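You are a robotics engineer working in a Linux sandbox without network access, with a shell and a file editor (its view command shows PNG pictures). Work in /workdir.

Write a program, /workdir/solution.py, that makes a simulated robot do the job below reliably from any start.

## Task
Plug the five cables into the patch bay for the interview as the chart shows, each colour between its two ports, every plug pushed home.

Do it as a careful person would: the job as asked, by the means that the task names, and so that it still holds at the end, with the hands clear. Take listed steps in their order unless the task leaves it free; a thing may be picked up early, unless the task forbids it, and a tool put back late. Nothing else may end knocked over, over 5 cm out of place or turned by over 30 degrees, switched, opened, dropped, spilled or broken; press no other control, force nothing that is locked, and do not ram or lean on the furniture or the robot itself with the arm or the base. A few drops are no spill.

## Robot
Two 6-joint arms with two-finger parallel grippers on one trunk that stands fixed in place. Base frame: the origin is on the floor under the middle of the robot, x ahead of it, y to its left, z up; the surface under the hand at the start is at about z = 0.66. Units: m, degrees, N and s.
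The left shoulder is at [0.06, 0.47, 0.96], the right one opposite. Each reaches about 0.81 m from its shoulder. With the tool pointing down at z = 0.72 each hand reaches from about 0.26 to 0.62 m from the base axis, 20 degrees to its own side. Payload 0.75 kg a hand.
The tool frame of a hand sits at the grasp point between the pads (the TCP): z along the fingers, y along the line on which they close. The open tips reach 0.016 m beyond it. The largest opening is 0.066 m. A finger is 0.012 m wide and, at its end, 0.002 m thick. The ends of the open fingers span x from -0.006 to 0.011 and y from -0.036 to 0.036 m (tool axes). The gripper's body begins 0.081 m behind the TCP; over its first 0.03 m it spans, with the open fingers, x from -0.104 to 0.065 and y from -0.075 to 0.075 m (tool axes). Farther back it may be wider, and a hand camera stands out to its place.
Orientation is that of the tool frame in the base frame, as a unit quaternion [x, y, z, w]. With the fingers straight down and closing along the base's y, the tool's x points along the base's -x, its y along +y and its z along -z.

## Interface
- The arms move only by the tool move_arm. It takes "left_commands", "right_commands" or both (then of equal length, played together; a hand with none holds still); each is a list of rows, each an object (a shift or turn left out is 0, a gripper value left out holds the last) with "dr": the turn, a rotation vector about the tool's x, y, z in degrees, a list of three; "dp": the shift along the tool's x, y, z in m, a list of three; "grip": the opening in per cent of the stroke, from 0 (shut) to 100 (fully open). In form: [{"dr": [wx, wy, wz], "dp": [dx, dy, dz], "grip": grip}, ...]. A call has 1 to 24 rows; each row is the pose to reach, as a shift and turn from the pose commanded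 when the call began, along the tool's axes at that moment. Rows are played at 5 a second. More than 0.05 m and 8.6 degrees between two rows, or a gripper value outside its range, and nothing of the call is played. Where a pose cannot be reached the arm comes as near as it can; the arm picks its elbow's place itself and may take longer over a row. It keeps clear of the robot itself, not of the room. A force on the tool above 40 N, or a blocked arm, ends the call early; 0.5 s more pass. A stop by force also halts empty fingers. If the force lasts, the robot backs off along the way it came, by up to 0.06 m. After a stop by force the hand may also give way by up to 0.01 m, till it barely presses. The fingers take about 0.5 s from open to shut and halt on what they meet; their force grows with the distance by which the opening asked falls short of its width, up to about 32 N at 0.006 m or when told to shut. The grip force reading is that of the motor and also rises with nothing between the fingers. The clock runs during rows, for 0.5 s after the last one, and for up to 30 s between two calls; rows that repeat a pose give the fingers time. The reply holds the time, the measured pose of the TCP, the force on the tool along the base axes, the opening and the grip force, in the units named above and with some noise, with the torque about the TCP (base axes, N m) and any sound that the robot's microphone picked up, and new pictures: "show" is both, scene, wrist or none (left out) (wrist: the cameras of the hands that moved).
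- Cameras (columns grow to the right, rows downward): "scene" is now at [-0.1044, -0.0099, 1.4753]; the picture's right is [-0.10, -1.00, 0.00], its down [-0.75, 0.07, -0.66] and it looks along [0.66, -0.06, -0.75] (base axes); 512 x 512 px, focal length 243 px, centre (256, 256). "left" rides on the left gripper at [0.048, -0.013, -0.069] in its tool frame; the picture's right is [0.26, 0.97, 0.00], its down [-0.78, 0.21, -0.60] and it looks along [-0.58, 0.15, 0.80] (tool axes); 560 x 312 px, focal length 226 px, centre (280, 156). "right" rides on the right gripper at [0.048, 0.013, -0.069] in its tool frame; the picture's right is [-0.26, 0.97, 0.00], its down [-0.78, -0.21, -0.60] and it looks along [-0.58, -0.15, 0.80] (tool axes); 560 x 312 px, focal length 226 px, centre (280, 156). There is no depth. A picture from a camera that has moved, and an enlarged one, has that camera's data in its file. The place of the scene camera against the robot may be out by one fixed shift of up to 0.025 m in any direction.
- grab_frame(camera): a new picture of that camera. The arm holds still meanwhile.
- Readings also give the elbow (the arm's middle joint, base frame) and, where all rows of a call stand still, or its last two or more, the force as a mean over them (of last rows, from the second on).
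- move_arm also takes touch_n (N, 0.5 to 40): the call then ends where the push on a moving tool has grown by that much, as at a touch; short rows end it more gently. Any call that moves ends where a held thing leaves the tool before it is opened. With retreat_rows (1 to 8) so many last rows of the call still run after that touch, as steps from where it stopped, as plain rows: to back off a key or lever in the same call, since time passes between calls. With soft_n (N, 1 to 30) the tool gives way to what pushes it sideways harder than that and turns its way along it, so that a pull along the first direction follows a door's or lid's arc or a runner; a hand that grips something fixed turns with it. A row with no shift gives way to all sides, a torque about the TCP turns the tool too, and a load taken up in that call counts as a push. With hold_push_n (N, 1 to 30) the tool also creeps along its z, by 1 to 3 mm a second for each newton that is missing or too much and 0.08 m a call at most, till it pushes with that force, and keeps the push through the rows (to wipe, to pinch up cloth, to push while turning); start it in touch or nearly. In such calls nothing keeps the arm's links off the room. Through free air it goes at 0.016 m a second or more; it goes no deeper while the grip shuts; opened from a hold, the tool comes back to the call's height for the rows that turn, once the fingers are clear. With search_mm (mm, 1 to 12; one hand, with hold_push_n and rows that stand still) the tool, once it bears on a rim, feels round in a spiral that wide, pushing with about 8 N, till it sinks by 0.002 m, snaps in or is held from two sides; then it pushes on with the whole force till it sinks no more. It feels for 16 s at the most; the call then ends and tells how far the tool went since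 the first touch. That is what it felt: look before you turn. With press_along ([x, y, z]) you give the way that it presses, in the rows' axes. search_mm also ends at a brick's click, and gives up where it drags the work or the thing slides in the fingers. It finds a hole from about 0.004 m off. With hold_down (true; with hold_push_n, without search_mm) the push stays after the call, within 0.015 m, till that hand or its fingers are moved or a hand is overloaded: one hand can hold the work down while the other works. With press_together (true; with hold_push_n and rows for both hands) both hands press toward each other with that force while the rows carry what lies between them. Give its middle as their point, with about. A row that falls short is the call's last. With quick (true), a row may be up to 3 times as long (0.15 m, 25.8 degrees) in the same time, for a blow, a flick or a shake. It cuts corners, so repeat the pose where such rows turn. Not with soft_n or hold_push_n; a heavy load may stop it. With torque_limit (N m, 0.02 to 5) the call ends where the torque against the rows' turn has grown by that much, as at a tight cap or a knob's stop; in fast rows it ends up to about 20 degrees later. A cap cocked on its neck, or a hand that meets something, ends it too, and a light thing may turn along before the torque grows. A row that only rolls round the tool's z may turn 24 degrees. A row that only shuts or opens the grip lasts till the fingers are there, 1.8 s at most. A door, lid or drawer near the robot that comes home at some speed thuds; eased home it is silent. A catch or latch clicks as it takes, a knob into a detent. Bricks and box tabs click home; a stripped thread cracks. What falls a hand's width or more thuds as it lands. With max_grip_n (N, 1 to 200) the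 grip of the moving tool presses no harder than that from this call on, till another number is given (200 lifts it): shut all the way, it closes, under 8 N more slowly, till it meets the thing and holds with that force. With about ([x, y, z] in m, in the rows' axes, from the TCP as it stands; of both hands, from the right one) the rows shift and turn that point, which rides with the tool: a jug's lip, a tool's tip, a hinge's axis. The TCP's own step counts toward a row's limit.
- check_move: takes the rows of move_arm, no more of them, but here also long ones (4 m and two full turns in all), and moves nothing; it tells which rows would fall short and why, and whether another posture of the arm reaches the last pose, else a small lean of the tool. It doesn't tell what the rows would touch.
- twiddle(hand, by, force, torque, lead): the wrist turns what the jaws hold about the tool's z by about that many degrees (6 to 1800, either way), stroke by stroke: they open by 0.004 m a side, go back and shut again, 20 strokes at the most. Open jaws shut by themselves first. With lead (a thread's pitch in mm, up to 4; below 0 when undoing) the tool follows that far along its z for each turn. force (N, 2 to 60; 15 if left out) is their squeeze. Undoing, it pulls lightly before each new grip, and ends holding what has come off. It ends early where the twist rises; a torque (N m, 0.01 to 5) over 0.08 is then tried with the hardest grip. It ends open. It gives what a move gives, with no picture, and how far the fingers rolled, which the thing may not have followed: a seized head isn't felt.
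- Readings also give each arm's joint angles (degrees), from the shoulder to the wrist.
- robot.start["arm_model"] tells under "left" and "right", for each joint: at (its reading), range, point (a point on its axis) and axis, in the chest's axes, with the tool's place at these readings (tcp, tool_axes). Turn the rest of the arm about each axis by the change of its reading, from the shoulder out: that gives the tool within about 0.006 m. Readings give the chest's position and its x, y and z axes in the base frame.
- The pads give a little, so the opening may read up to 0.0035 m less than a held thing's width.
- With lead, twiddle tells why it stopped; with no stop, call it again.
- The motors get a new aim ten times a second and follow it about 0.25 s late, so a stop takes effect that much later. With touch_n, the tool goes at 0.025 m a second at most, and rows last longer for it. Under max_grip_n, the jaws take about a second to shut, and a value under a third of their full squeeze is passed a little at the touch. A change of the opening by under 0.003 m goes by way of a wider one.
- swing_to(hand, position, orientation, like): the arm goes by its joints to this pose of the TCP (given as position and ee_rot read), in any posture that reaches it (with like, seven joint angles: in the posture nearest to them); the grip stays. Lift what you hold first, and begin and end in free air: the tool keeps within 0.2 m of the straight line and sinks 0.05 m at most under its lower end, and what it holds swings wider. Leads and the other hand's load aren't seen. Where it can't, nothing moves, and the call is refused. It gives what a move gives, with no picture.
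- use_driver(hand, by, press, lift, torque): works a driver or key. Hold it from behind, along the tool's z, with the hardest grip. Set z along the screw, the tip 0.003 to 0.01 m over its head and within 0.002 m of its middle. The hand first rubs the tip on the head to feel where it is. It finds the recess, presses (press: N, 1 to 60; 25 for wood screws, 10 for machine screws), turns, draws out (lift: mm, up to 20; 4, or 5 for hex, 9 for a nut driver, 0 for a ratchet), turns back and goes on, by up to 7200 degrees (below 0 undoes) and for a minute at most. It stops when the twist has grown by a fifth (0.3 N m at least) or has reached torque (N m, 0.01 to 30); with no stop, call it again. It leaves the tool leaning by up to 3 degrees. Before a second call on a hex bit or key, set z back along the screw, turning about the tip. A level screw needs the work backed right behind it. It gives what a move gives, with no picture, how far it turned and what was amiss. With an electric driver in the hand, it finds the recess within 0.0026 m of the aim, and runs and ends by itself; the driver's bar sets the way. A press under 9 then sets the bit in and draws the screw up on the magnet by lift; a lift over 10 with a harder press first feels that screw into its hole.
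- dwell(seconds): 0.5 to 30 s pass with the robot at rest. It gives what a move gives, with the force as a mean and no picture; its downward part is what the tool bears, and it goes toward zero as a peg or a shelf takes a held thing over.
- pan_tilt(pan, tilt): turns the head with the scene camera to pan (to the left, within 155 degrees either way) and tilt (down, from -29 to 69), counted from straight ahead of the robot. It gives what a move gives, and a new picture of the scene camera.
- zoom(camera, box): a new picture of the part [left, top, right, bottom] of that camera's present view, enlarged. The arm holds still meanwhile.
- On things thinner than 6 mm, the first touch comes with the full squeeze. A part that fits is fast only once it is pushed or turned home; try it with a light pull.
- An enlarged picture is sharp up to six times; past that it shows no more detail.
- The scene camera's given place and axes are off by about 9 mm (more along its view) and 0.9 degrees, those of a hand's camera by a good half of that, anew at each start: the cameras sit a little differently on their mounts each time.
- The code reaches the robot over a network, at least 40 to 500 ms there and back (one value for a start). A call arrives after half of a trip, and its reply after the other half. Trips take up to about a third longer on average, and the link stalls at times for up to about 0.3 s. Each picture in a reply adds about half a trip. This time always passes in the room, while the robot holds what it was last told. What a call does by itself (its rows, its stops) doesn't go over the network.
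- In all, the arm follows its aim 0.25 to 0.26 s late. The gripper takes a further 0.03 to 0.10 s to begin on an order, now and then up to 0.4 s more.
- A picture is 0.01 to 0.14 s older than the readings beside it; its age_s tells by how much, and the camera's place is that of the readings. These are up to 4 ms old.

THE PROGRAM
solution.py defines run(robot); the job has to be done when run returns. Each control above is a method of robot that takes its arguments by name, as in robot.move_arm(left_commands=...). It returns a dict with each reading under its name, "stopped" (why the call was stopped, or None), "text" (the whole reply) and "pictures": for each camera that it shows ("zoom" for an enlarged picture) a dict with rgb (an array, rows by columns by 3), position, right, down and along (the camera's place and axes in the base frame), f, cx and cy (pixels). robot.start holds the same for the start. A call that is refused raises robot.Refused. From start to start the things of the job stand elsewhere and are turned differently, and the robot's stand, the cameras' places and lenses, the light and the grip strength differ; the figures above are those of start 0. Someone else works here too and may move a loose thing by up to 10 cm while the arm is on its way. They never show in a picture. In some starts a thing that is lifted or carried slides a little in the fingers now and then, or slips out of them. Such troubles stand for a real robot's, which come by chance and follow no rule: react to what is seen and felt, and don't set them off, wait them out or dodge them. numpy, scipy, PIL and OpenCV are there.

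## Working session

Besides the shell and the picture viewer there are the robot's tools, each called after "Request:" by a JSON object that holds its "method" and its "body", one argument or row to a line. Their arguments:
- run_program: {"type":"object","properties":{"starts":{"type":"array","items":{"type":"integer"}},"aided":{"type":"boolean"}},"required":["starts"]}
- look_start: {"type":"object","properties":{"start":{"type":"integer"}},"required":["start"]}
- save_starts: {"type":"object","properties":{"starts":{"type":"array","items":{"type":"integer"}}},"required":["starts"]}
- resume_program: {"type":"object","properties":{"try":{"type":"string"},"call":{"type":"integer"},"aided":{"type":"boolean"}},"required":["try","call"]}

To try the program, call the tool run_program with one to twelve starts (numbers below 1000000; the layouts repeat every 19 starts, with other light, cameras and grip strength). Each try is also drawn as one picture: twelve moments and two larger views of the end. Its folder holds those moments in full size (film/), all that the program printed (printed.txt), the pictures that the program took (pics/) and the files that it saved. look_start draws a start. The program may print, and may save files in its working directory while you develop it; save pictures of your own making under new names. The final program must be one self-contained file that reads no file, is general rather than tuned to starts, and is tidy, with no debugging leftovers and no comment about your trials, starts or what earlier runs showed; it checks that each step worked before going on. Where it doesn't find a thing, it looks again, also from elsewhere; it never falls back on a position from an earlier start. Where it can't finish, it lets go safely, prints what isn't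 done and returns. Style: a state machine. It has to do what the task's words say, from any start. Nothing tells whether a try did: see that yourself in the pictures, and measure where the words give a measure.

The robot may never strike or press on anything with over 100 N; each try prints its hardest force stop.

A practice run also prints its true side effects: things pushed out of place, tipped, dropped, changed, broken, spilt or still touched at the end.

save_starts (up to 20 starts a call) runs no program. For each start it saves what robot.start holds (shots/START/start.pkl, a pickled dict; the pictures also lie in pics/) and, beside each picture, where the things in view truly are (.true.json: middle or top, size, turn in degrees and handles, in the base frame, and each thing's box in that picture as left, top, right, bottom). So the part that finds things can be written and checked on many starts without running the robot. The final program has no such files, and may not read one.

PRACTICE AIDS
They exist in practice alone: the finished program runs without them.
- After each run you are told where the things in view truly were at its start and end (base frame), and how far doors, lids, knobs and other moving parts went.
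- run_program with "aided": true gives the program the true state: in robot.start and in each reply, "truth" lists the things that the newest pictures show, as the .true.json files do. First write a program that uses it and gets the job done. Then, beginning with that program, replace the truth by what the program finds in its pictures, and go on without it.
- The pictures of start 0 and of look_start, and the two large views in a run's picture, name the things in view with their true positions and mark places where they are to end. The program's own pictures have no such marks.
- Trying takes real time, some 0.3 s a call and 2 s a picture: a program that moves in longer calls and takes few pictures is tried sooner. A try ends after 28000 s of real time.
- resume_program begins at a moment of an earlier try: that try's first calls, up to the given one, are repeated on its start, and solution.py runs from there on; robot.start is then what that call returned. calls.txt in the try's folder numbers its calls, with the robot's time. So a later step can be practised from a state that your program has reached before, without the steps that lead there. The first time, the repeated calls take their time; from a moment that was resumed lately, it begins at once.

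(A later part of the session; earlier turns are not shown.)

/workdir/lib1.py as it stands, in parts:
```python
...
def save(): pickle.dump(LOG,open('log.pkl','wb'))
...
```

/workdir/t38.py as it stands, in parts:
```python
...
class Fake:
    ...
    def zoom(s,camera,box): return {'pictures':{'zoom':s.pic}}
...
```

Request:
{"method": "run_program", "body": {
  "starts": [231,232,233,234,235,236,237,238,239,240]
}}

```text
start 231: the program ran to its end; ended at 813 s after 670 calls; force stops 0; side effects: none; picture: runs/037_start231/film.png
truly, at the start (base frame, m): red patch cable middle [0.347, 0.366, 0.667]; red jack plug middle [0.488, 0.41, 0.671], turned -81.0 degrees; red jack plug middle [0.495, 0.37, 0.671], turned -81.0 degrees; blue patch cable middle [0.36, 0.289, 0.667]; blue jack plug middle [0.501, 0.333, 0.671], turned -81.0 degrees; blue jack plug middle [0.508, 0.293, 0.671], turned -81.0 degrees; yellow patch cable middle [0.373, 0.212, 0.667]; yellow jack plug middle [0.514, 0.256, 0.671], turned -81.0 degrees; yellow jack plug middle [0.52, 0.216, 0.671], turned -81.0 degrees; green patch cable middle [0.456, -0.476, 0.667]; green jack plug middle [0.598, -0.434, 0.671], turned -81.0 degrees; green jack plug middle [0.604, -0.474, 0.671], turned -81.0 degrees; purple patch cable middle [0.468, -0.553, 0.667]; purple jack plug middle [0.609, -0.511, 0.671], turned -81.0 degrees; purple jack plug middle [0.615, -0.551, 0.671], turned -81.0 degrees; wide cable tray middle [0.396, 0.295, 0.666], turned -81.0 degrees
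truly, at the end (base frame, m): red patch cable middle [0.347, -0.109, 0.688]; red jack plug middle [0.482, -0.089, 0.705], turned 95.0 degrees; red jack plug middle [0.481, -0.161, 0.705], turned 89.0 degrees; blue patch cable middle [0.35, -0.103, 0.684]; blue jack plug middle [0.482, -0.053, 0.705], turned 102.0 degrees; blue jack plug middle [0.481, -0.125, 0.705], turned 90.0 degrees; yellow patch cable middle [0.384, -0.125, 0.679]; yellow jack plug middle [0.483, -0.017, 0.705], turned -90.0 degrees; yellow jack plug middle [0.48, -0.233, 0.705], turned -116.0 degrees; green patch cable middle [0.411, -0.137, 0.698]; green jack plug middle [0.483, 0.019, 0.705], turned 90.0 degrees; green jack plug middle [0.48, -0.197, 0.705], turned -91.0 degrees; purple patch cable middle [0.426, -0.137, 0.708]; purple jack plug middle [0.484, 0.055, 0.705], turned -90.0 degrees; purple jack plug middle [0.479, -0.269, 0.705], turned -91.0 degrees; narrow cable tray middle [0.498, -0.509, 0.666], turned -81.0 degrees
The chart says: MIX purple, MUSIC green, CALLER yellow, GUEST blue, HOST red, TRACK 1 blue, TRACK 2 red, TRACK 3 green, TRACK 4 yellow, PHONES purple
All five cables are plugged in as the chart shows.

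start 232: the program ran to its end; ended at 760 s after 643 calls; force stops 0; side effects: none; picture: runs/037_start232/film.png
truly, at the start (base frame, m): red patch cable middle [0.364, 0.375, 0.667]; red jack plug middle [0.506, 0.414, 0.671], turned -83.0 degrees; red jack plug middle [0.511, 0.374, 0.671], turned -83.0 degrees; blue patch cable middle [0.374, 0.298, 0.667]; blue jack plug middle [0.516, 0.336, 0.671], turned -83.0 degrees; blue jack plug middle [0.521, 0.297, 0.671], turned -83.0 degrees; yellow patch cable middle [0.384, 0.22, 0.667]; yellow jack plug middle [0.526, 0.259, 0.671], turned -83.0 degrees; yellow jack plug middle [0.531, 0.219, 0.671], turned -83.0 degrees; green patch cable middle [0.359, -0.431, 0.667]; green jack plug middle [0.505, -0.412, 0.671], turned -90.0 degrees; green jack plug middle [0.505, -0.452, 0.671], turned -90.0 degrees; purple patch cable middle [0.358, -0.509, 0.667]; purple jack plug middle [0.505, -0.49, 0.671], turned -90.0 degrees; purple jack plug middle [0.504, -0.53, 0.671], turned -90.0 degrees; wide cable tray middle [0.41, 0.302, 0.666], turned -83.0 degrees
truly, at the end (base frame, m): red patch cable middle [0.35, -0.123, 0.688]; red jack plug middle [0.486, -0.086, 0.705], turned 103.0 degrees; red jack plug middle [0.483, -0.158, 0.705], turned -105.0 degrees; blue patch cable middle [0.355, -0.099, 0.682]; blue jack plug middle [0.487, -0.05, 0.705], turned 105.0 degrees; blue jack plug middle [0.484, -0.122, 0.705], turned 88.0 degrees; yellow patch cable middle [0.369, -0.123, 0.678]; yellow jack plug middle [0.481, -0.23, 0.705], turned -112.0 degrees; yellow jack plug middle [0.488, -0.014, 0.705], turned -91.0 degrees; green patch cable middle [0.376, -0.078, 0.683];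 green jack plug middle [0.489, 0.022, 0.705], turned -74.0 degrees; green jack plug middle [0.482, -0.194, 0.705], turned -92.0 degrees; purple patch cable middle [0.401, -0.1, 0.698]; purple jack plug middle [0.49, 0.058, 0.705], turned -92.0 degrees; purple jack plug middle [0.48, -0.266, 0.705], turned -92.0 degrees; narrow cable tray middle [0.395, -0.47, 0.666], turned -90.0 degrees
The chart says: MIX purple, MUSIC green, CALLER yellow, GUEST blue, HOST red, TRACK 1 blue, TRACK 2 red, TRACK 3 green, TRACK 4 yellow, PHONES purple
All five cables are plugged in as the chart shows.

start 233: the program ran to its end; ended at 961 s after 647 calls; force stops 0; side effects: none; picture: runs/037_start233/film.png
truly, at the start (base frame, m): red patch cable middle [0.354, 0.398, 0.667]; red jack plug middle [0.502, 0.396, 0.671], turned -99.0 degrees; red jack plug middle [0.496, 0.357, 0.671], turned -99.0 degrees; blue patch cable middle [0.342, 0.321, 0.667]; blue jack plug middle [0.49, 0.319, 0.671], turned -99.0 degrees; blue jack plug middle [0.484, 0.28, 0.671], turned -99.0 degrees; yellow patch cable middle [0.331, 0.244, 0.667]; yellow jack plug middle [0.478, 0.242, 0.671], turned -99.0 degrees; yellow jack plug middle [0.472, 0.202, 0.671], turned -99.0 degrees; green patch cable middle [0.364, -0.447, 0.667]; green jack plug middle [0.511, -0.441, 0.671], turned -95.0 degrees; green jack plug middle [0.508, -0.481, 0.671], turned -95.0 degrees; purple patch cable middle [0.357, -0.525, 0.667]; purple jack plug middle [0.504, -0.519, 0.671], turned -95.0 degrees; purple jack plug middle [0.5, -0.559, 0.671], turned -95.0 degrees; patch bay middle [0.515, -0.11, 0.704], turned -90.0 degrees
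truly, at the end (base frame, m): red patch cable middle [0.311, -0.131, 0.697]; red jack plug middle [0.439, -0.084, 0.705], turned -93.0 degrees; red jack plug middle [0.436, -0.156, 0.705], turned 93.0 degrees; blue patch cable middle [0.301, -0.087, 0.681]; blue jack plug middle [0.44, -0.049, 0.705], turned -92.0 degrees; blue jack plug middle [0.437, -0.12, 0.705], turned -92.0 degrees; yellow patch cable middle [0.342, -0.118, 0.681]; yellow jack plug middle [0.442, -0.013, 0.705], turned -92.0 degrees; yellow jack plug middle [0.432, -0.228, 0.705], turned 88.0 degrees; green patch cable middle [0.385, -0.128, 0.707]; green jack plug middle [0.444, 0.023, 0.705], turned -92.0 degrees; green jack plug middle [0.434, -0.192, 0.705], turned -92.0 degrees; purple patch cable middle [0.356, -0.099, 0.702]; purple jack plug middle [0.445, 0.059, 0.705], turned -92.0 degrees; purple jack plug middle [0.431, -0.264, 0.705], turned -93.0 degrees; narrow cable tray middle [0.397, -0.49, 0.666], turned -95.0 degrees
The chart says: MIX purple, MUSIC green, CALLER yellow, GUEST blue, HOST red, TRACK 1 blue, TRACK 2 red, TRACK 3 green, TRACK 4 yellow, PHONES purple
All five cables are plugged in as the chart shows.

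start 234: the program ran to its end; ended at 927 s after 743 calls; force stops 0; side effects: none; picture: runs/037_start234/film.png
truly, at the start (base frame, m): red patch cable middle [0.412, 0.405, 0.667]; red jack plug middle [0.559, 0.42, 0.671], turned -92.0 degrees; red jack plug middle [0.558, 0.38, 0.671], turned -92.0 degrees; blue patch cable middle [0.41, 0.327, 0.667]; blue jack plug middle [0.557, 0.342, 0.671], turned -92.0 degrees; blue jack plug middle [0.555, 0.302, 0.671], turned -92.0 degrees; yellow patch cable middle [0.407, 0.249, 0.667]; yellow jack plug middle [0.554, 0.264, 0.671], turned -92.0 degrees; yellow jack plug middle [0.553, 0.224, 0.671], turned -92.0 degrees; green patch cable middle [0.406, -0.438, 0.667]; green jack plug middle [0.55, -0.405, 0.671], turned -85.0 degrees; green jack plug middle [0.554, -0.445, 0.671], turned -85.0 degrees; purple patch cable middle [0.413, -0.516, 0.667]; purple jack plug middle [0.557, -0.482, 0.671], turned -85.0 degrees; purple jack plug middle [0.561, -0.522, 0.671], turned -85.0 degrees; patch bay middle [0.515, -0.06, 0.704], turned -90.0 degrees
truly, at the end (base frame, m): red patch cable middle [0.314, -0.075, 0.686]; red jack plug middle [0.445, -0.054, 0.705], turned -86.0 degrees; red jack plug middle [0.45, -0.125, 0.705], turned -90.0 degrees; blue patch cable middle [0.311, -0.066, 0.677]; blue jack plug middle [0.442, -0.018, 0.705], turned -85.0 degrees; blue jack plug middle [0.448, -0.089, 0.705], turned -86.0 degrees; yellow patch cable middle [0.348, -0.093, 0.68]; yellow jack plug middle [0.44, 0.018, 0.705], turned -85.0 degrees; yellow jack plug middle [0.456, -0.197, 0.705], turned -128.0 degrees; green patch cable middle [0.328, -0.065, 0.692]; green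 jack plug middle [0.437, 0.054, 0.705], turned -87.0 degrees; green jack plug middle [0.453, -0.161, 0.705], turned -86.0 degrees; purple patch cable middle [0.383, -0.078, 0.701]; purple jack plug middle [0.458, -0.233, 0.705], turned -87.0 degrees; purple jack plug middle [0.434, 0.09, 0.705], turned 92.0 degrees; narrow cable tray middle [0.447, -0.474, 0.666], turned -85.0 degrees
The chart says: MIX purple, MUSIC green, CALLER yellow, GUEST blue, HOST red, TRACK 1 blue, TRACK 2 red, TRACK 3 green, TRACK 4 yellow, PHONES purple
All five cables are plugged in as the chart shows.

start 235: the program ran to its end; ended at 811 s after 675 calls; force stops 0; side effects: none; picture: runs/037_start235/film.png
truly, at the start (base frame, m): red patch cable middle [0.33, 0.352, 0.667]; red jack plug middle [0.477, 0.37, 0.671], turned -91.0 degrees; red jack plug middle [0.476, 0.33, 0.671], turned -91.0 degrees; blue patch cable middle [0.33, 0.274, 0.667]; blue jack plug middle [0.476, 0.292, 0.671], turned -91.0 degrees; blue jack plug middle [0.476, 0.252, 0.671], turned -91.0 degrees; yellow patch cable middle [0.329, 0.196, 0.667]; yellow jack plug middle [0.475, 0.214, 0.671], turned -91.0 degrees; yellow jack plug middle [0.475, 0.174, 0.671], turned -91.0 degrees; green patch cable middle [0.322, -0.438, 0.667]; green jack plug middle [0.47, -0.448, 0.671], turned -101.0 degrees; green jack plug middle [0.462, -0.487, 0.671], turned -101.0 degrees; purple patch cable middle [0.307, -0.515, 0.667]; purple jack plug middle [0.454, -0.524, 0.671], turned -101.0 degrees; purple jack plug middle [0.446, -0.564, 0.671], turned -101.0 degrees; patch bay middle [0.515, -0.11, 0.704], turned -90.0 degrees
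truly, at the end (base frame, m): red patch cable middle [0.298, -0.136, 0.689]; red jack plug middle [0.432, -0.092, 0.705], turned 96.0 degrees; red jack plug middle [0.431, -0.164, 0.705], turned -129.0 degrees; blue patch cable middle [0.304, -0.117, 0.684]; blue jack plug middle [0.432, -0.056, 0.705], turned 97.0 degrees; blue jack plug middle [0.431, -0.128, 0.705], turned 90.0 degrees; yellow patch cable middle [0.332, -0.128, 0.678]; yellow jack plug middle [0.432, -0.02, 0.705], turned -90.0 degrees; yellow jack plug middle [0.431, -0.235, 0.705], turned -98.0 degrees; green patch cable middle [0.317, -0.089, 0.686]; green jack plug middle [0.432, 0.016, 0.705], turned -90.0 degrees; green jack plug middle [0.431, -0.199, 0.705], turned -90.0 degrees; purple patch cable middle [0.342, -0.109, 0.695]; purple jack plug middle [0.432, 0.052, 0.705], turned -90.0 degrees; purple jack plug middle [0.431, -0.271, 0.705], turned -91.0 degrees; narrow cable tray middle [0.35, -0.484, 0.666], turned -101.0 degrees
The chart says: MIX purple, MUSIC green, CALLER yellow, GUEST blue, HOST red, TRACK 1 blue, TRACK 2 red, TRACK 3 green, TRACK 4 yellow, PHONES purple
All five cables are plugged in as the chart shows.

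start 236: the program ran to its end; ended at 814 s after 675 calls; force stops 0; side effects: none; picture: runs/037_start236/film.png
truly, at the start (base frame, m): red patch cable middle [0.417, 0.39, 0.667]; red jack plug middle [0.562, 0.418, 0.671], turned -87.0 degrees; red jack plug middle [0.564, 0.378, 0.671], turned -87.0 degrees; blue patch cable middle [0.421, 0.312, 0.667]; blue jack plug middle [0.566, 0.34, 0.671], turned -87.0 degrees; blue jack plug middle [0.569, 0.3, 0.671], turned -87.0 degrees; yellow patch cable middle [0.426, 0.234, 0.667]; yellow jack plug middle [0.571, 0.262, 0.671], turned -87.0 degrees; yellow jack plug middle [0.573, 0.222, 0.671], turned -87.0 degrees; green patch cable middle [0.432, -0.426, 0.667]; green jack plug middle [0.578, -0.402, 0.671], turned -88.0 degrees; green jack plug middle [0.579, -0.442, 0.671], turned -88.0 degrees; purple patch cable middle [0.435, -0.504, 0.667]; purple jack plug middle [0.58, -0.48, 0.671], turned -88.0 degrees; purple jack plug middle [0.581, -0.52, 0.671], turned -88.0 degrees; wide cable tray middle [0.458, 0.314, 0.666], turned -87.0 degrees
truly, at the end (base frame, m): red patch cable middle [0.353, -0.099, 0.679]; red jack plug middle [0.489, -0.082, 0.705], turned 95.0 degrees; red jack plug middle [0.485, -0.154, 0.705], turned -76.0 degrees; blue patch cable middle [0.369, -0.109, 0.687]; blue jack plug middle [0.491, -0.046, 0.705], turned 91.0 degrees; blue jack plug middle [0.487, -0.118, 0.705], turned 87.0 degrees; yellow patch cable middle [0.376, -0.115, 0.679]; yellow jack plug middle [0.493, -0.011, 0.705], turned -93.0 degrees; yellow jack plug middle [0.481, -0.226, 0.705], turned -93.0 degrees; green patch cable middle [0.376, -0.077, 0.687]; green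 jack plug middle [0.495, 0.025, 0.705], turned -93.0 degrees; green jack plug middle [0.483, -0.19, 0.705], turned -93.0 degrees; purple patch cable middle [0.407, -0.118, 0.698]; purple jack plug middle [0.497, 0.061, 0.705], turned -92.0 degrees; purple jack plug middle [0.479, -0.262, 0.705], turned -94.0 degrees; narrow cable tray middle [0.47, -0.463, 0.666], turned -88.0 degrees
The chart says: MIX purple, MUSIC green, CALLER yellow, GUEST blue, HOST red, TRACK 1 blue, TRACK 2 red, TRACK 3 green, TRACK 4 yellow, PHONES purple
All five cables are plugged in as the chart shows.

start 237: the program ran to its end; ended at 896 s after 660 calls; force stops 0; side effects: none; picture: runs/037_start237/film.png
truly, at the start (base frame, m): red patch cable middle [0.315, 0.397, 0.667]; red jack plug middle [0.46, 0.425, 0.671], turned -87.0 degrees; red jack plug middle [0.463, 0.385, 0.671], turned -87.0 degrees; blue patch cable middle [0.32, 0.319, 0.667]; blue jack plug middle [0.465, 0.347, 0.671], turned -87.0 degrees; blue jack plug middle [0.467, 0.307, 0.671], turned -87.0 degrees; yellow patch cable middle [0.324, 0.242, 0.667]; yellow jack plug middle [0.469, 0.269, 0.671], turned -87.0 degrees; yellow jack plug middle [0.471, 0.229, 0.671], turned -87.0 degrees; green patch cable middle [0.336, -0.393, 0.667]; green jack plug middle [0.482, -0.37, 0.671], turned -89.0 degrees; green jack plug middle [0.483, -0.41, 0.671], turned -89.0 degrees; purple patch cable middle [0.338, -0.471, 0.667]; purple jack plug middle [0.483, -0.448, 0.671], turned -89.0 degrees; purple jack plug middle [0.484, -0.488, 0.671], turned -89.0 degrees; patch bay middle [0.515, -0.06, 0.704], turned -90.0 degrees
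truly, at the end (base frame, m): red patch cable middle [0.307, -0.083, 0.688]; red jack plug middle [0.445, -0.047, 0.705], turned 128.0 degrees; red jack plug middle [0.447, -0.119, 0.705], turned -97.0 degrees; blue patch cable middle [0.309, -0.059, 0.678]; blue jack plug middle [0.443, -0.012, 0.705], turned -87.0 degrees; blue jack plug middle [0.446, -0.083, 0.705], turned -88.0 degrees; yellow patch cable middle [0.346, -0.088, 0.681]; yellow jack plug middle [0.442, 0.024, 0.705], turned -87.0 degrees; yellow jack plug middle [0.449, -0.191, 0.705], turned -92.0 degrees; green patch cable middle [0.337, -0.049, 0.689]; green jack plug middle [0.44, 0.06, 0.705], turned -85.0 degrees; green jack plug middle [0.449, -0.155, 0.705], turned -88.0 degrees; purple patch cable middle [0.364, -0.065, 0.698]; purple jack plug middle [0.439, 0.096, 0.705], turned -88.0 degrees; purple jack plug middle [0.451, -0.227, 0.705], turned -88.0 degrees; narrow cable tray middle [0.374, -0.431, 0.666], turned -89.0 degrees
The chart says: MIX purple, MUSIC green, CALLER yellow, GUEST blue, HOST red, TRACK 1 blue, TRACK 2 red, TRACK 3 green, TRACK 4 yellow, PHONES purple
All five cables are plugged in as the chart shows.

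start 238: the program ran to its end; ended at 990 s after 667 calls; force stops 0; side effects: none; picture: runs/037_start238/film.png
truly, at the start (base frame, m): red patch cable middle [0.373, 0.371, 0.667]; red jack plug middle [0.514, 0.416, 0.671], turned -80.0 degrees; red jack plug middle [0.52, 0.376, 0.671], turned -80.0 degrees; blue patch cable middle [0.386, 0.295, 0.667]; blue jack plug middle [0.527, 0.339, 0.671], turned -80.0 degrees; blue jack plug middle [0.533, 0.299, 0.671], turned -80.0 degrees; yellow patch cable middle [0.399, 0.218, 0.667]; yellow jack plug middle [0.54, 0.262, 0.671], turned -80.0 degrees; yellow jack plug middle [0.546, 0.222, 0.671], turned -80.0 degrees; green patch cable middle [0.39, -0.447, 0.667]; green jack plug middle [0.53, -0.401, 0.671], turned -79.0 degrees; green jack plug middle [0.537, -0.44, 0.671], turned -79.0 degrees; purple patch cable middle [0.404, -0.524, 0.667]; purple jack plug middle [0.544, -0.477, 0.671], turned -79.0 degrees; purple jack plug middle [0.552, -0.517, 0.671], turned -79.0 degrees; patch bay middle [0.565, -0.11, 0.704], turned -90.0 degrees
truly, at the end (base frame, m): red patch cable middle [0.362, -0.092, 0.683]; red jack plug middle [0.494, -0.079, 0.705], turned 138.0 degrees; red jack plug middle [0.489, -0.15, 0.705], turned 86.0 degrees; blue patch cable middle [0.362, -0.09, 0.681]; blue jack plug middle [0.496, -0.043, 0.705], turned 104.0 degrees; blue jack plug middle [0.491, -0.114, 0.705], turned 87.0 degrees; yellow patch cable middle [0.386, -0.111, 0.68]; yellow jack plug middle [0.499, -0.007, 0.705], turned -94.0 degrees; yellow jack plug middle [0.483, -0.222, 0.705], turned -94.0 degrees; green patch cable middle [0.383, -0.068, 0.686]; green jack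 plug middle [0.502, 0.029, 0.705], turned -91.0 degrees; green jack plug middle [0.486, -0.186, 0.705], turned -94.0 degrees; purple patch cable middle [0.423, -0.118, 0.704]; purple jack plug middle [0.504, 0.065, 0.705], turned 164.0 degrees; purple jack plug middle [0.481, -0.258, 0.705], turned -95.0 degrees; narrow cable tray middle [0.433, -0.479, 0.666], turned -79.0 degrees
The chart says: MIX purple, MUSIC green, CALLER yellow, GUEST blue, HOST red, TRACK 1 blue, TRACK 2 red, TRACK 3 green, TRACK 4 yellow, PHONES purple
All five cables are plugged in as the chart shows.

start 239: the program ran to its end; ended at 815 s after 613 calls; force stops 0; side effects: none; picture: runs/037_start239/film.png
truly, at the start (base frame, m): red patch cable middle [0.334, 0.484, 0.667]; red jack plug middle [0.48, 0.509, 0.671], turned -88.0 degrees; red jack plug middle [0.481, 0.469, 0.671], turned -88.0 degrees; blue patch cable middle [0.336, 0.406, 0.667]; blue jack plug middle [0.482, 0.431, 0.671], turned -88.0 degrees; blue jack plug middle [0.483, 0.391, 0.671], turned -88.0 degrees; yellow patch cable middle [0.339, 0.329, 0.667]; yellow jack plug middle [0.485, 0.353, 0.671], turned -88.0 degrees; yellow jack plug middle [0.486, 0.313, 0.671], turned -88.0 degrees; green patch cable middle [0.418, -0.341, 0.667]; green jack plug middle [0.566, -0.352, 0.671], turned -102.0 degrees; green jack plug middle [0.557, -0.391, 0.671], turned -102.0 degrees; purple patch cable middle [0.402, -0.417, 0.667]; purple jack plug middle [0.549, -0.428, 0.671], turned -102.0 degrees; purple jack plug middle [0.541, -0.468, 0.671], turned -102.0 degrees; patch bay middle [0.515, -0.01, 0.704], turned -90.0 degrees
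truly, at the end (base frame, m): red patch cable middle [0.301, 0.001, 0.682]; red jack plug middle [0.437, 0.012, 0.705], turned -91.0 degrees; red jack plug middle [0.435, -0.059, 0.705], turned -92.0 degrees; blue patch cable middle [0.301, 0.004, 0.68]; blue jack plug middle [0.438, 0.048, 0.705], turned -91.0 degrees; blue jack plug middle [0.436, -0.023, 0.705], turned -92.0 degrees; yellow patch cable middle [0.332, -0.019, 0.682]; yellow jack plug middle [0.439, 0.084, 0.705], turned -91.0 degrees; yellow jack plug middle [0.434, -0.131, 0.705], turned -92.0 degrees; green patch cable middle [0.325, 0.013, 0.694]; green jack plug middle [0.44, 0.12, 0.705], turned -91.0 degrees; green jack plug middle [0.434, -0.095, 0.705], turned -92.0 degrees; purple patch cable middle [0.352, -0.002, 0.698]; purple jack plug middle [0.441, 0.156, 0.705], turned -91.0 degrees; purple jack plug middle [0.433, -0.167, 0.705], turned -92.0 degrees; wide cable tray middle [0.373, 0.408, 0.666], turned -88.0 degrees
The chart says: MIX purple, MUSIC green, CALLER yellow, GUEST blue, HOST red, TRACK 1 blue, TRACK 2 red, TRACK 3 green, TRACK 4 yellow, PHONES purple
All five cables are plugged in as the chart shows.

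start 240: the program ran to its end; ended at 840 s after 684 calls; force stops 0; side effects: none; picture: runs/037_start240/film.png
truly, at the start (base frame, m): red patch cable middle [0.335, 0.346, 0.667]; red jack plug middle [0.482, 0.361, 0.671], turned -92.0 degrees; red jack plug middle [0.48, 0.321, 0.671], turned -92.0 degrees; blue patch cable middle [0.332, 0.268, 0.667]; blue jack plug middle [0.479, 0.283, 0.671], turned -92.0 degrees; blue jack plug middle [0.478, 0.243, 0.671], turned -92.0 degrees; yellow patch cable middle [0.329, 0.19, 0.667]; yellow jack plug middle [0.476, 0.205, 0.671], turned -92.0 degrees; yellow jack plug middle [0.475, 0.165, 0.671], turned -92.0 degrees; green patch cable middle [0.323, -0.453, 0.667]; green jack plug middle [0.471, -0.452, 0.671], turned -97.0 degrees; green jack plug middle [0.466, -0.492, 0.671], turned -97.0 degrees; purple patch cable middle [0.313, -0.531, 0.667]; purple jack plug middle [0.461, -0.529, 0.671], turned -97.0 degrees; purple jack plug middle [0.456, -0.569, 0.671], turned -97.0 degrees; patch bay middle [0.515, -0.11, 0.704], turned -90.0 degrees
truly, at the end (base frame, m): red patch cable middle [0.299, -0.105, 0.684]; red jack plug middle [0.43, -0.092, 0.705], turned 92.0 degrees; red jack plug middle [0.43, -0.164, 0.705], turned 90.0 degrees; blue patch cable middle [0.311, -0.129, 0.68]; blue jack plug middle [0.43, -0.056, 0.705], turned 108.0 degrees; blue jack plug middle [0.43, -0.128, 0.705], turned 90.0 degrees; yellow patch cable middle [0.333, -0.125, 0.678]; yellow jack plug middle [0.43, -0.02, 0.705], turned -89.0 degrees; yellow jack plug middle [0.43, -0.235, 0.705], turned -101.0 degrees; green patch cable middle [0.319, -0.089, 0.687]; green jack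 plug middle [0.43, 0.016, 0.705], turned -89.0 degrees; green jack plug middle [0.43, -0.2, 0.705], turned -90.0 degrees; purple patch cable middle [0.346, -0.109, 0.696]; purple jack plug middle [0.431, 0.052, 0.705], turned -90.0 degrees; purple jack plug middle [0.43, -0.272, 0.705], turned -91.0 degrees; narrow cable tray middle [0.354, -0.497, 0.666], turned -97.0 degrees
The chart says: MIX purple, MUSIC green, CALLER yellow, GUEST blue, HOST red, TRACK 1 blue, TRACK 2 red, TRACK 3 green, TRACK 4 yellow, PHONES purple
All five cables are plugged in as the chart shows.
```

Request:
{"method": "run_program", "body": {
  "starts": [241,242,243,244,245,246,247,248,249]
}}

```text
start 241: the program ran to its end; ended at 768 s after 649 calls; force stops 0; side effects: none; picture: runs/038_start241/film.png
truly, at the start (base frame, m): red patch cable middle [0.323, 0.468, 0.667]; red jack plug middle [0.466, 0.505, 0.671], turned -83.0 degrees; red jack plug middle [0.471, 0.465, 0.671], turned -83.0 degrees; blue patch cable middle [0.332, 0.391, 0.667]; blue jack plug middle [0.475, 0.428, 0.671], turned -83.0 degrees; blue jack plug middle [0.479, 0.388, 0.671], turned -83.0 degrees; yellow patch cable middle [0.341, 0.314, 0.667]; yellow jack plug middle [0.484, 0.35, 0.671], turned -83.0 degrees; yellow jack plug middle [0.488, 0.31, 0.671], turned -83.0 degrees; green patch cable middle [0.401, -0.34, 0.667]; green jack plug middle [0.544, -0.301, 0.671], turned -82.0 degrees; green jack plug middle [0.549, -0.34, 0.671], turned -82.0 degrees; purple patch cable middle [0.412, -0.418, 0.667]; purple jack plug middle [0.554, -0.378, 0.671], turned -82.0 degrees; purple jack plug middle [0.56, -0.418, 0.671], turned -82.0 degrees; wide cable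 tray middle [0.368, 0.395, 0.666], turned -83.0 degrees
truly, at the end (base frame, m): red patch cable middle [0.305, -0.019, 0.685]; red jack plug middle [0.439, -0.001, 0.705], turned -87.0 degrees; red jack plug middle [0.443, -0.073, 0.705], turned -88.0 degrees; blue patch cable middle [0.304, -0.017, 0.678]; blue jack plug middle [0.437, 0.035, 0.705], turned -87.0 degrees; blue jack plug middle [0.441, -0.037, 0.705], turned -87.0 degrees; yellow patch cable middle [0.336, -0.041, 0.682]; yellow jack plug middle [0.435, 0.071, 0.705], turned -87.0 degrees; yellow jack plug middle [0.446, -0.145, 0.705], turned -88.0 degrees; green patch cable middle [0.331, -0.004, 0.692]; green jack plug middle [0.434, 0.107, 0.705], turned -86.0 degrees; green jack plug middle [0.444, -0.109, 0.705], turned -88.0 degrees; purple patch cable middle [0.367, -0.013, 0.701]; purple jack plug middle [0.432, 0.143, 0.705], turned -58.0 degrees; purple jack plug middle [0.448, -0.181, 0.705], turned -88.0 degrees; wide cable tray middle [0.368, 0.395, 0.666], turned -83.0 degrees
The chart says: MIX purple, MUSIC green, CALLER yellow, GUEST blue, HOST red, TRACK 1 blue, TRACK 2 red, TRACK 3 green, TRACK 4 yellow, PHONES purple
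All five cables are plugged in as the chart shows.

start 242: the program ran to its end; ended at 1026 s after 682 calls; force stops 0; side effects: none; picture: runs/038_start242/film.png
truly, at the start (base frame, m): red patch cable middle [0.377, 0.398, 0.667]; red jack plug middle [0.525, 0.394, 0.671], turned -99.0 degrees; red jack plug middle [0.518, 0.354, 0.671], turned -99.0 degrees; blue patch cable middle [0.364, 0.321, 0.667]; blue jack plug middle [0.512, 0.317, 0.671], turned -99.0 degrees; blue jack plug middle [0.505, 0.277, 0.671], turned -99.0 degrees; yellow patch cable middle [0.352, 0.244, 0.667]; yellow jack plug middle [0.499, 0.24, 0.671], turned -99.0 degrees; yellow jack plug middle [0.493, 0.2, 0.671], turned -99.0 degrees; green patch cable middle [0.391, -0.462, 0.667]; green jack plug middle [0.535, -0.426, 0.671], turned -84.0 degrees; green jack plug middle [0.539, -0.466, 0.671], turned -84.0 degrees; purple patch cable middle [0.4, -0.539, 0.667]; purple jack plug middle [0.543, -0.504, 0.671], turned -84.0 degrees; purple jack plug middle [0.547, -0.544, 0.671], turned -84.0 degrees; patch bay middle [0.565, -0.11, 0.704], turned -90.0 degrees
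truly, at the end (base frame, m): red patch cable middle [0.35, -0.144, 0.687]; red jack plug middle [0.481, -0.091, 0.705], turned 98.0 degrees; red jack plug middle [0.481, -0.162, 0.705], turned 90.0 degrees; blue patch cable middle [0.351, -0.111, 0.682]; blue jack plug middle [0.482, -0.055, 0.705], turned 113.0 degrees; blue jack plug middle [0.481, -0.127, 0.705], turned 90.0 degrees; yellow patch cable middle [0.381, -0.13, 0.68]; yellow jack plug middle [0.482, -0.019, 0.705], turned -108.0 degrees; yellow jack plug middle [0.48, -0.234, 0.705], turned -93.0 degrees; green patch cable middle [0.378, -0.088, 0.687]; green jack plug middle [0.482, 0.017, 0.705], turned -90.0 degrees; green jack plug middle [0.481, -0.198, 0.705], turned -91.0 degrees; purple patch cable middle [0.418, -0.137, 0.706]; purple jack plug middle [0.482, 0.053, 0.705], turned -90.0 degrees; purple jack plug middle [0.48, -0.27, 0.705], turned -91.0 degrees; narrow cable tray middle [0.432, -0.497, 0.666], turned -84.0 degrees
The chart says: MIX purple, MUSIC green, CALLER yellow, GUEST blue, HOST red, TRACK 1 blue, TRACK 2 red, TRACK 3 green, TRACK 4 yellow, PHONES purple
All five cables are plugged in as the chart shows.

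start 243: the program ran to its end; ended at 774 s after 659 calls; force stops 0; side effects: none; picture: runs/038_start243/film.png
truly, at the start (base frame, m): red patch cable middle [0.438, 0.374, 0.667]; red jack plug middle [0.586, 0.365, 0.671], turned -102.0 degrees; red jack plug middle [0.578, 0.326, 0.671], turned -102.0 degrees; blue patch cable middle [0.423, 0.298, 0.667]; blue jack plug middle [0.57, 0.289, 0.671], turned -102.0 degrees; blue jack plug middle [0.562, 0.249, 0.671], turned -102.0 degrees; yellow patch cable middle [0.407, 0.222, 0.667]; yellow jack plug middle [0.555, 0.212, 0.671], turned -102.0 degrees; yellow jack plug middle [0.547, 0.173, 0.671], turned -102.0 degrees; green patch cable middle [0.451, -0.427, 0.667]; green jack plug middle [0.596, -0.398, 0.671], turned -87.0 degrees; green jack plug middle [0.599, -0.438, 0.671], turned -87.0 degrees; purple patch cable middle [0.456, -0.505, 0.667]; purple jack plug middle [0.601, -0.476, 0.671], turned -87.0 degrees; patch bay middle [0.565, -0.11, 0.704], turned -90.0 degrees; narrow cable tray middle [0.49, -0.464, 0.666], turned -87.0 degrees
truly, at the end (base frame, m): red patch cable middle [0.354, -0.089, 0.681]; red jack plug middle [0.49, -0.082, 0.705], turned 88.0 degrees; red jack plug middle [0.486, -0.154, 0.705], turned -65.0 degrees; blue patch cable middle [0.355, -0.089, 0.68]; blue jack plug middle [0.492, -0.046, 0.705], turned -93.0 degrees; blue jack plug middle [0.488, -0.118, 0.705], turned -93.0 degrees; yellow patch cable middle [0.383, -0.115, 0.68]; yellow jack plug middle [0.494, -0.01, 0.705], turned -93.0 degrees; yellow jack plug middle [0.482, -0.226, 0.705], turned -97.0 degrees; green patch cable middle [0.374, -0.075, 0.688];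 green jack plug middle [0.496, 0.026, 0.705], turned -93.0 degrees; green jack plug middle [0.484, -0.19, 0.705], turned -94.0 degrees; purple patch cable middle [0.416, -0.125, 0.703]; purple jack plug middle [0.498, 0.062, 0.705], turned 69.0 degrees; purple jack plug middle [0.479, -0.261, 0.705], turned -94.0 degrees; narrow cable tray middle [0.491, -0.463, 0.666], turned -87.0 degrees
The chart says: MIX purple, MUSIC green, CALLER yellow, GUEST blue, HOST red, TRACK 1 blue, TRACK 2 red, TRACK 3 green, TRACK 4 yellow, PHONES purple
All five cables are plugged in as the chart shows.

start 244: the program ran to its end; ended at 888 s after 691 calls; force stops 0; side effects: none; picture: runs/038_start244/film.png
truly, at the start (base frame, m): red patch cable middle [0.421, 0.395, 0.667]; red jack plug middle [0.565, 0.428, 0.671], turned -85.0 degrees; red jack plug middle [0.568, 0.388, 0.671], turned -85.0 degrees; blue patch cable middle [0.427, 0.317, 0.667]; blue jack plug middle [0.571, 0.35, 0.671], turned -85.0 degrees; blue jack plug middle [0.575, 0.31, 0.671], turned -85.0 degrees; yellow patch cable middle [0.434, 0.24, 0.667]; yellow jack plug middle [0.578, 0.272, 0.671], turned -85.0 degrees; yellow jack plug middle [0.582, 0.232, 0.671], turned -85.0 degrees; green patch cable middle [0.392, -0.447, 0.667]; green jack plug middle [0.54, -0.447, 0.671], turned -98.0 degrees; green jack plug middle [0.534, -0.487, 0.671], turned -98.0 degrees; purple patch cable middle [0.382, -0.525, 0.667]; purple jack plug middle [0.529, -0.525, 0.671], turned -98.0 degrees; purple jack plug middle [0.524, -0.564, 0.671], turned -98.0 degrees; wide cable tray middle [0.464, 0.321, 0.666], turned -85.0 degrees
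truly, at the end (base frame, m): red patch cable middle [0.345, -0.109, 0.684]; red jack plug middle [0.482, -0.091, 0.705], turned 102.0 degrees; red jack plug middle [0.481, -0.162, 0.705], turned -77.0 degrees; blue patch cable middle [0.355, -0.105, 0.681]; blue jack plug middle [0.482, -0.055, 0.705], turned 93.0 degrees; blue jack plug middle [0.482, -0.126, 0.705], turned 90.0 degrees; yellow patch cable middle [0.375, -0.129, 0.679]; yellow jack plug middle [0.483, -0.019, 0.705], turned -90.0 degrees; yellow jack plug middle [0.481, -0.234, 0.705], turned -91.0 degrees; green patch cable middle [0.409, -0.136, 0.699]; green jack plug middle [0.483, 0.017, 0.705], turned 90.0 degrees; green jack plug middle [0.481, -0.198, 0.705], turned -91.0 degrees; purple patch cable middle [0.408, -0.137, 0.702]; purple jack plug middle [0.483, 0.053, 0.705], turned 66.0 degrees; purple jack plug middle [0.48, -0.27, 0.705], turned -91.0 degrees; narrow cable tray middle [0.423, -0.491, 0.666], turned -98.0 degrees
The chart says: MIX purple, MUSIC green, CALLER yellow, GUEST blue, HOST red, TRACK 1 blue, TRACK 2 red, TRACK 3 green, TRACK 4 yellow, PHONES purple
All five cables are plugged in as the chart shows.

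start 245: the program ran to its end; ended at 953 s after 717 calls; force stops 0; side effects: none; picture: runs/038_start245/film.png
truly, at the start (base frame, m): red patch cable middle [0.354, 0.338, 0.667]; red jack plug middle [0.5, 0.358, 0.671], turned -90.0 degrees; red jack plug middle [0.5, 0.318, 0.671], turned -90.0 degrees; blue patch cable middle [0.354, 0.26, 0.667]; blue jack plug middle [0.5, 0.28, 0.671], turned -90.0 degrees; blue jack plug middle [0.5, 0.24, 0.671], turned -90.0 degrees; yellow patch cable middle [0.354, 0.182, 0.667]; yellow jack plug middle [0.5, 0.202, 0.671], turned -90.0 degrees; yellow jack plug middle [0.5, 0.162, 0.671], turned -90.0 degrees; green patch cable middle [0.415, -0.428, 0.667]; green jack plug middle [0.561, -0.41, 0.671], turned -91.0 degrees; green jack plug middle [0.561, -0.45, 0.671], turned -91.0 degrees; purple patch cable middle [0.414, -0.506, 0.667]; purple jack plug middle [0.56, -0.488, 0.671], turned -91.0 degrees; purple jack plug middle [0.56, -0.528, 0.671], turned -91.0 degrees; patch bay middle [0.565, -0.11, 0.704], turned -90.0 degrees
truly, at the end (base frame, m): red patch cable middle [0.349, -0.12, 0.686]; red jack plug middle [0.485, -0.088, 0.705], turned 100.0 degrees; red jack plug middle [0.483, -0.159, 0.705], turned 89.0 degrees; blue patch cable middle [0.35, -0.083, 0.677]; blue jack plug middle [0.486, -0.052, 0.705], turned 128.0 degrees; blue jack plug middle [0.484, -0.123, 0.705], turned -108.0 degrees; yellow patch cable middle [0.388, -0.123, 0.68]; yellow jack plug middle [0.486, -0.016, 0.705], turned -152.0 degrees; yellow jack plug middle [0.481, -0.231, 0.705], turned -95.0 degrees; green patch cable middle [0.37, -0.089, 0.687]; green jack plug middle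 [0.487, 0.02, 0.705], turned -91.0 degrees; green jack plug middle [0.482, -0.195, 0.705], turned -92.0 degrees; purple patch cable middle [0.408, -0.129, 0.704]; purple jack plug middle [0.488, 0.056, 0.705], turned -90.0 degrees; purple jack plug middle [0.48, -0.267, 0.705], turned -92.0 degrees; narrow cable tray middle [0.451, -0.467, 0.666], turned -91.0 degrees
The chart says: MIX purple, MUSIC green, CALLER yellow, GUEST blue, HOST red, TRACK 1 blue, TRACK 2 red, TRACK 3 green, TRACK 4 yellow, PHONES purple
Setback in pick: something is in the fingers' way to the yellow plug
All five cables are plugged in as the chart shows.

start 246: the program ran to its end; ended at 1099 s after 676 calls; force stops 0; side effects: none; picture: runs/038_start246/film.png
truly, at the start (base frame, m): red patch cable middle [0.407, 0.354, 0.667]; red jack plug middle [0.553, 0.371, 0.671], turned -91.0 degrees; red jack plug middle [0.553, 0.331, 0.671], turned -91.0 degrees; blue patch cable middle [0.405, 0.276, 0.667]; blue jack plug middle [0.552, 0.293, 0.671], turned -91.0 degrees; blue jack plug middle [0.551, 0.253, 0.671], turned -91.0 degrees; yellow patch cable middle [0.403, 0.199, 0.667]; yellow jack plug middle [0.55, 0.215, 0.671], turned -91.0 degrees; yellow jack plug middle [0.549, 0.175, 0.671], turned -91.0 degrees; green patch cable middle [0.342, -0.454, 0.667]; green jack plug middle [0.485, -0.416, 0.671], turned -83.0 degrees; green jack plug middle [0.49, -0.456, 0.671], turned -83.0 degrees; purple patch cable middle [0.352, -0.531, 0.667]; purple jack plug middle [0.494, -0.493, 0.671], turned -83.0 degrees; purple jack plug middle [0.499, -0.533, 0.671], turned -83.0 degrees; wide cable tray middle [0.441, 0.276, 0.666], turned -91.0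 degrees
truly, at the end (base frame, m): red patch cable middle [0.309, -0.097, 0.684]; red jack plug middle [0.447, -0.078, 0.705], turned -95.0 degrees; red jack plug middle [0.44, -0.15, 0.705], turned -109.0 degrees; blue patch cable middle [0.312, -0.083, 0.681]; blue jack plug middle [0.45, -0.043, 0.705], turned -95.0 degrees; blue jack plug middle [0.444, -0.114, 0.705], turned -95.0 degrees; yellow patch cable middle [0.346, -0.105, 0.68]; yellow jack plug middle [0.453, -0.007, 0.705], turned -95.0 degrees; yellow jack plug middle [0.434, -0.222, 0.705], turned -100.0 degrees; green patch cable middle [0.344, -0.07, 0.693]; green jack plug middle [0.456, 0.029, 0.705], turned -83.0 degrees; green jack plug middle [0.437, -0.186, 0.705], turned -95.0 degrees; purple patch cable middle [0.361, -0.089, 0.698]; purple jack plug middle [0.459, 0.065, 0.705], turned -95.0 degrees; purple jack plug middle [0.431, -0.257, 0.705], turned -96.0 degrees; narrow cable tray middle [0.383, -0.488, 0.666], turned -83.0 degrees
The chart says: MIX purple, MUSIC green, CALLER yellow, GUEST blue, HOST red, TRACK 1 blue, TRACK 2 red, TRACK 3 green, TRACK 4 yellow, PHONES purple
All five cables are plugged in as the chart shows.

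start 247: the program ran to its end; ended at 856 s after 692 calls; force stops 0; side effects: none; picture: runs/038_start247/film.png
truly, at the start (base frame, m): red patch cable middle [0.359, 0.361, 0.667]; red jack plug middle [0.502, 0.4, 0.671], turned -83.0 degrees; red jack plug middle [0.507, 0.36, 0.671], turned -83.0 degrees; blue patch cable middle [0.369, 0.283, 0.667]; blue jack plug middle [0.512, 0.322, 0.671], turned -83.0 degrees; blue jack plug middle [0.517, 0.283, 0.671], turned -83.0 degrees; yellow patch cable middle [0.379, 0.206, 0.667]; yellow jack plug middle [0.522, 0.245, 0.671], turned -83.0 degrees; yellow jack plug middle [0.527, 0.205, 0.671], turned -83.0 degrees; green patch cable middle [0.411, -0.474, 0.667]; green jack plug middle [0.558, -0.46, 0.671], turned -92.0 degrees; green jack plug middle [0.557, -0.5, 0.671], turned -92.0 degrees; purple patch cable middle [0.408, -0.552, 0.667]; purple jack plug middle [0.555, -0.538, 0.671], turned -92.0 degrees; purple jack plug middle [0.554, -0.578, 0.671], turned -92.0 degrees; wide cable tray middle [0.405, 0.288, 0.666], turned -83.0 degrees
truly, at the end (base frame, m): red patch cable middle [0.349, -0.104, 0.684]; red jack plug middle [0.486, -0.086, 0.705], turned 94.0 degrees; red jack plug middle [0.483, -0.158, 0.705], turned 88.0 degrees; blue patch cable middle [0.35, -0.083, 0.678]; blue jack plug middle [0.485, -0.122, 0.705], turned 144.0 degrees; blue jack plug middle [0.487, -0.051, 0.705], turned 127.0 degrees; yellow patch cable middle [0.385, -0.123, 0.682]; yellow jack plug middle [0.488, -0.015, 0.705], turned -120.0 degrees; yellow jack plug middle [0.481, -0.23, 0.705], turned -97.0 degrees; green patch cable middle [0.371, -0.083, 0.689]; green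 jack plug middle [0.489, 0.021, 0.705], turned -91.0 degrees; green jack plug middle [0.482, -0.194, 0.705], turned -92.0 degrees; purple patch cable middle [0.417, -0.133, 0.705]; purple jack plug middle [0.49, 0.057, 0.705], turned -90.0 degrees; purple jack plug middle [0.48, -0.266, 0.705], turned -92.0 degrees; narrow cable tray middle [0.447, -0.515, 0.666], turned -92.0 degrees
The chart says: MIX purple, MUSIC green, CALLER yellow, GUEST blue, HOST red, TRACK 1 blue, TRACK 2 red, TRACK 3 green, TRACK 4 yellow, PHONES purple
Setback in pick: something is in the fingers' way to the blue plug
All five cables are plugged in as the chart shows.

start 248: the program ran to its end; ended at 784 s after 646 calls; force stops 0; side effects: none; picture: runs/038_start248/film.png
truly, at the start (base frame, m): red patch cable middle [0.411, 0.369, 0.667]; red jack plug middle [0.557, 0.391, 0.671], turned -89.0 degrees; blue patch cable middle [0.411, 0.292, 0.667]; blue jack plug middle [0.558, 0.313, 0.671], turned -89.0 degrees; blue jack plug middle [0.558, 0.273, 0.671], turned -89.0 degrees; yellow patch cable middle [0.412, 0.214, 0.667]; yellow jack plug middle [0.559, 0.235, 0.671], turned -89.0 degrees; yellow jack plug middle [0.559, 0.195, 0.671], turned -89.0 degrees; green patch cable middle [0.425, -0.454, 0.667]; purple patch cable middle [0.416, -0.531, 0.667]; purple jack plug middle [0.559, -0.567, 0.671], turned -96.0 degrees; patch bay middle [0.565, -0.11, 0.704], turned -90.0 degrees; wide cable tray middle [0.448, 0.292, 0.666], turned -89.0 degrees; narrow cable tray middle [0.456, -0.497, 0.666], turned -96.0 degrees
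truly, at the end (base frame, m): red patch cable middle [0.344, -0.104, 0.684]; red jack plug middle [0.481, -0.09, 0.705], turned 96.0 degrees; red jack plug middle [0.48, -0.162, 0.705], turned -81.0 degrees; blue patch cable middle [0.346, -0.104, 0.681]; blue jack plug middle [0.481, -0.054, 0.705], turned 103.0 degrees; blue jack plug middle [0.481, -0.126, 0.705], turned -133.0 degrees; yellow patch cable middle [0.388, -0.122, 0.679]; yellow jack plug middle [0.482, -0.018, 0.705], turned -90.0 degrees; yellow jack plug middle [0.48, -0.234, 0.705], turned -96.0 degrees; green patch cable middle [0.369, -0.09, 0.693]; green jack plug middle [0.482, 0.018, 0.705], turned 90.0 degrees; green jack plug middle [0.48, -0.198, 0.705], turned -91.0 degrees; purple patch cable middle [0.391, -0.106, 0.699]; purple jack plug middle [0.482, 0.054, 0.705], turned -90.0 degrees; purple jack plug middle [0.479, -0.27, 0.705], turned -91.0 degrees; narrow cable tray middle [0.457, -0.496, 0.666], turned -96.0 degrees
The chart says: MIX purple, MUSIC green, CALLER yellow, GUEST blue, HOST red, TRACK 1 blue, TRACK 2 red, TRACK 3 green, TRACK 4 yellow, PHONES purple
All five cables are plugged in as the chart shows.

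start 249: the program ran to its end; ended at 848 s after 694 calls; force stops 0; side effects: none; picture: runs/038_start249/film.png
truly, at the start (base frame, m): red patch cable middle [0.403, 0.376, 0.667]; red jack plug middle [0.551, 0.377, 0.671], turned -98.0 degrees; red jack plug middle [0.546, 0.337, 0.671], turned -98.0 degrees; blue patch cable middle [0.393, 0.299, 0.667]; blue jack plug middle [0.54, 0.299, 0.671], turned -98.0 degrees; blue jack plug middle [0.535, 0.26, 0.671], turned -98.0 degrees; yellow patch cable middle [0.382, 0.222, 0.667]; yellow jack plug middle [0.53, 0.222, 0.671], turned -98.0 degrees; yellow jack plug middle [0.524, 0.182, 0.671], turned -98.0 degrees; green patch cable middle [0.392, -0.462, 0.667]; green jack plug middle [0.534, -0.503, 0.671], turned -98.0 degrees; purple patch cable middle [0.381, -0.54, 0.667]; purple jack plug middle [0.529, -0.54, 0.671], turned -98.0 degrees; purple jack plug middle [0.523, -0.58, 0.671], turned -98.0 degrees; patch bay middle [0.565, -0.11, 0.704], turned -90.0 degrees; wide cable tray middle [0.429, 0.294, 0.666], turned -98.0 degrees
truly, at the end (base frame, m): red patch cable middle [0.351, -0.117, 0.687]; red jack plug middle [0.484, -0.088, 0.705], turned 117.0 degrees; red jack plug middle [0.482, -0.16, 0.705], turned 89.0 degrees; blue patch cable middle [0.354, -0.112, 0.683]; blue jack plug middle [0.485, -0.052, 0.705], turned 106.0 degrees; blue jack plug middle [0.483, -0.124, 0.705], turned 89.0 degrees; yellow patch cable middle [0.386, -0.124, 0.68]; yellow jack plug middle [0.486, -0.016, 0.705], turned -110.0 degrees; yellow jack plug middle [0.481, -0.231, 0.705], turned -97.0 degrees; green patch cable middle [0.369, -0.086, 0.685]; green jack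 plug middle [0.486, 0.02, 0.705], turned -91.0 degrees; green jack plug middle [0.482, -0.196, 0.705], turned -91.0 degrees; purple patch cable middle [0.4, -0.1, 0.695]; purple jack plug middle [0.487, 0.056, 0.705], turned -91.0 degrees; purple jack plug middle [0.48, -0.267, 0.705], turned -92.0 degrees; narrow cable tray middle [0.422, -0.506, 0.666], turned -98.0 degrees
The chart says: MIX purple, MUSIC green, CALLER yellow, GUEST blue, HOST red, TRACK 1 blue, TRACK 2 red, TRACK 3 green, TRACK 4 yellow, PHONES purple
All five cables are plugged in as the chart shows.
```

```bash
cd /workdir; cat > t69.py <<'E'
import glob,numpy as np
from PIL import Image, ImageDraw
runs=sorted(glob.glob('runs/037_*')+glob.glob('runs/038_*'))
A=Image.new('RGB',(1600,5*250)); B=Image.new('RGB',(1600,5*210))
for i,r in enumerate(runs):
    f=sorted(glob.glob(r+'/pics/*zoom.png'),key=lambda s:int(s.split('/')[-1].split('_')[0]))[-1]
    p=Image.open(f).convert('RGB').crop((40,130,472,400)).resize((400,250),Image.LANCZOS); ImageDraw.Draw(p).text((3,3),r[-3:],fill=(255,0,0)); A.paste(p,((i%4)*400,(i//4)*250))
    fs=sorted(glob.glob(r+'/film/*.png')); a,b=(np.array(Image.open(x).convert('L')) for x in (fs[0],fs[-1]))
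    h,w=a.shape; o=Image.fromarray(np.dstack([a,b,b])).crop((int(w*.17),int(h*.38),int(w*.83),int(h*.73))).resize((400,210),Image.LANCZOS)
    ImageDraw.Draw(o).text((3,3),r[-3:],fill=(255,255,0)); B.paste(o,((i%4)*400,(i//4)*210))
A.save('end19.png'); B.save('trays19.png')
E
python t69.py; cat runs/03[78]_*/printed.txt | grep -v '^\s*$' | cut -c1-70 | sort | uniq -c; cmp solution.py final_037.py && cmp solution.py runs/038_start249/solution.py && echo same
```

```text
     19 All five cables are plugged in as the chart shows.
      1 Setback in pick: something is in the fingers' way to the blue plug
      1 Setback in pick: something is in the fingers' way to the yellow plug
     19 The chart says: MIX purple, MUSIC green, CALLER yellow, GUEST blue, HO
same
```

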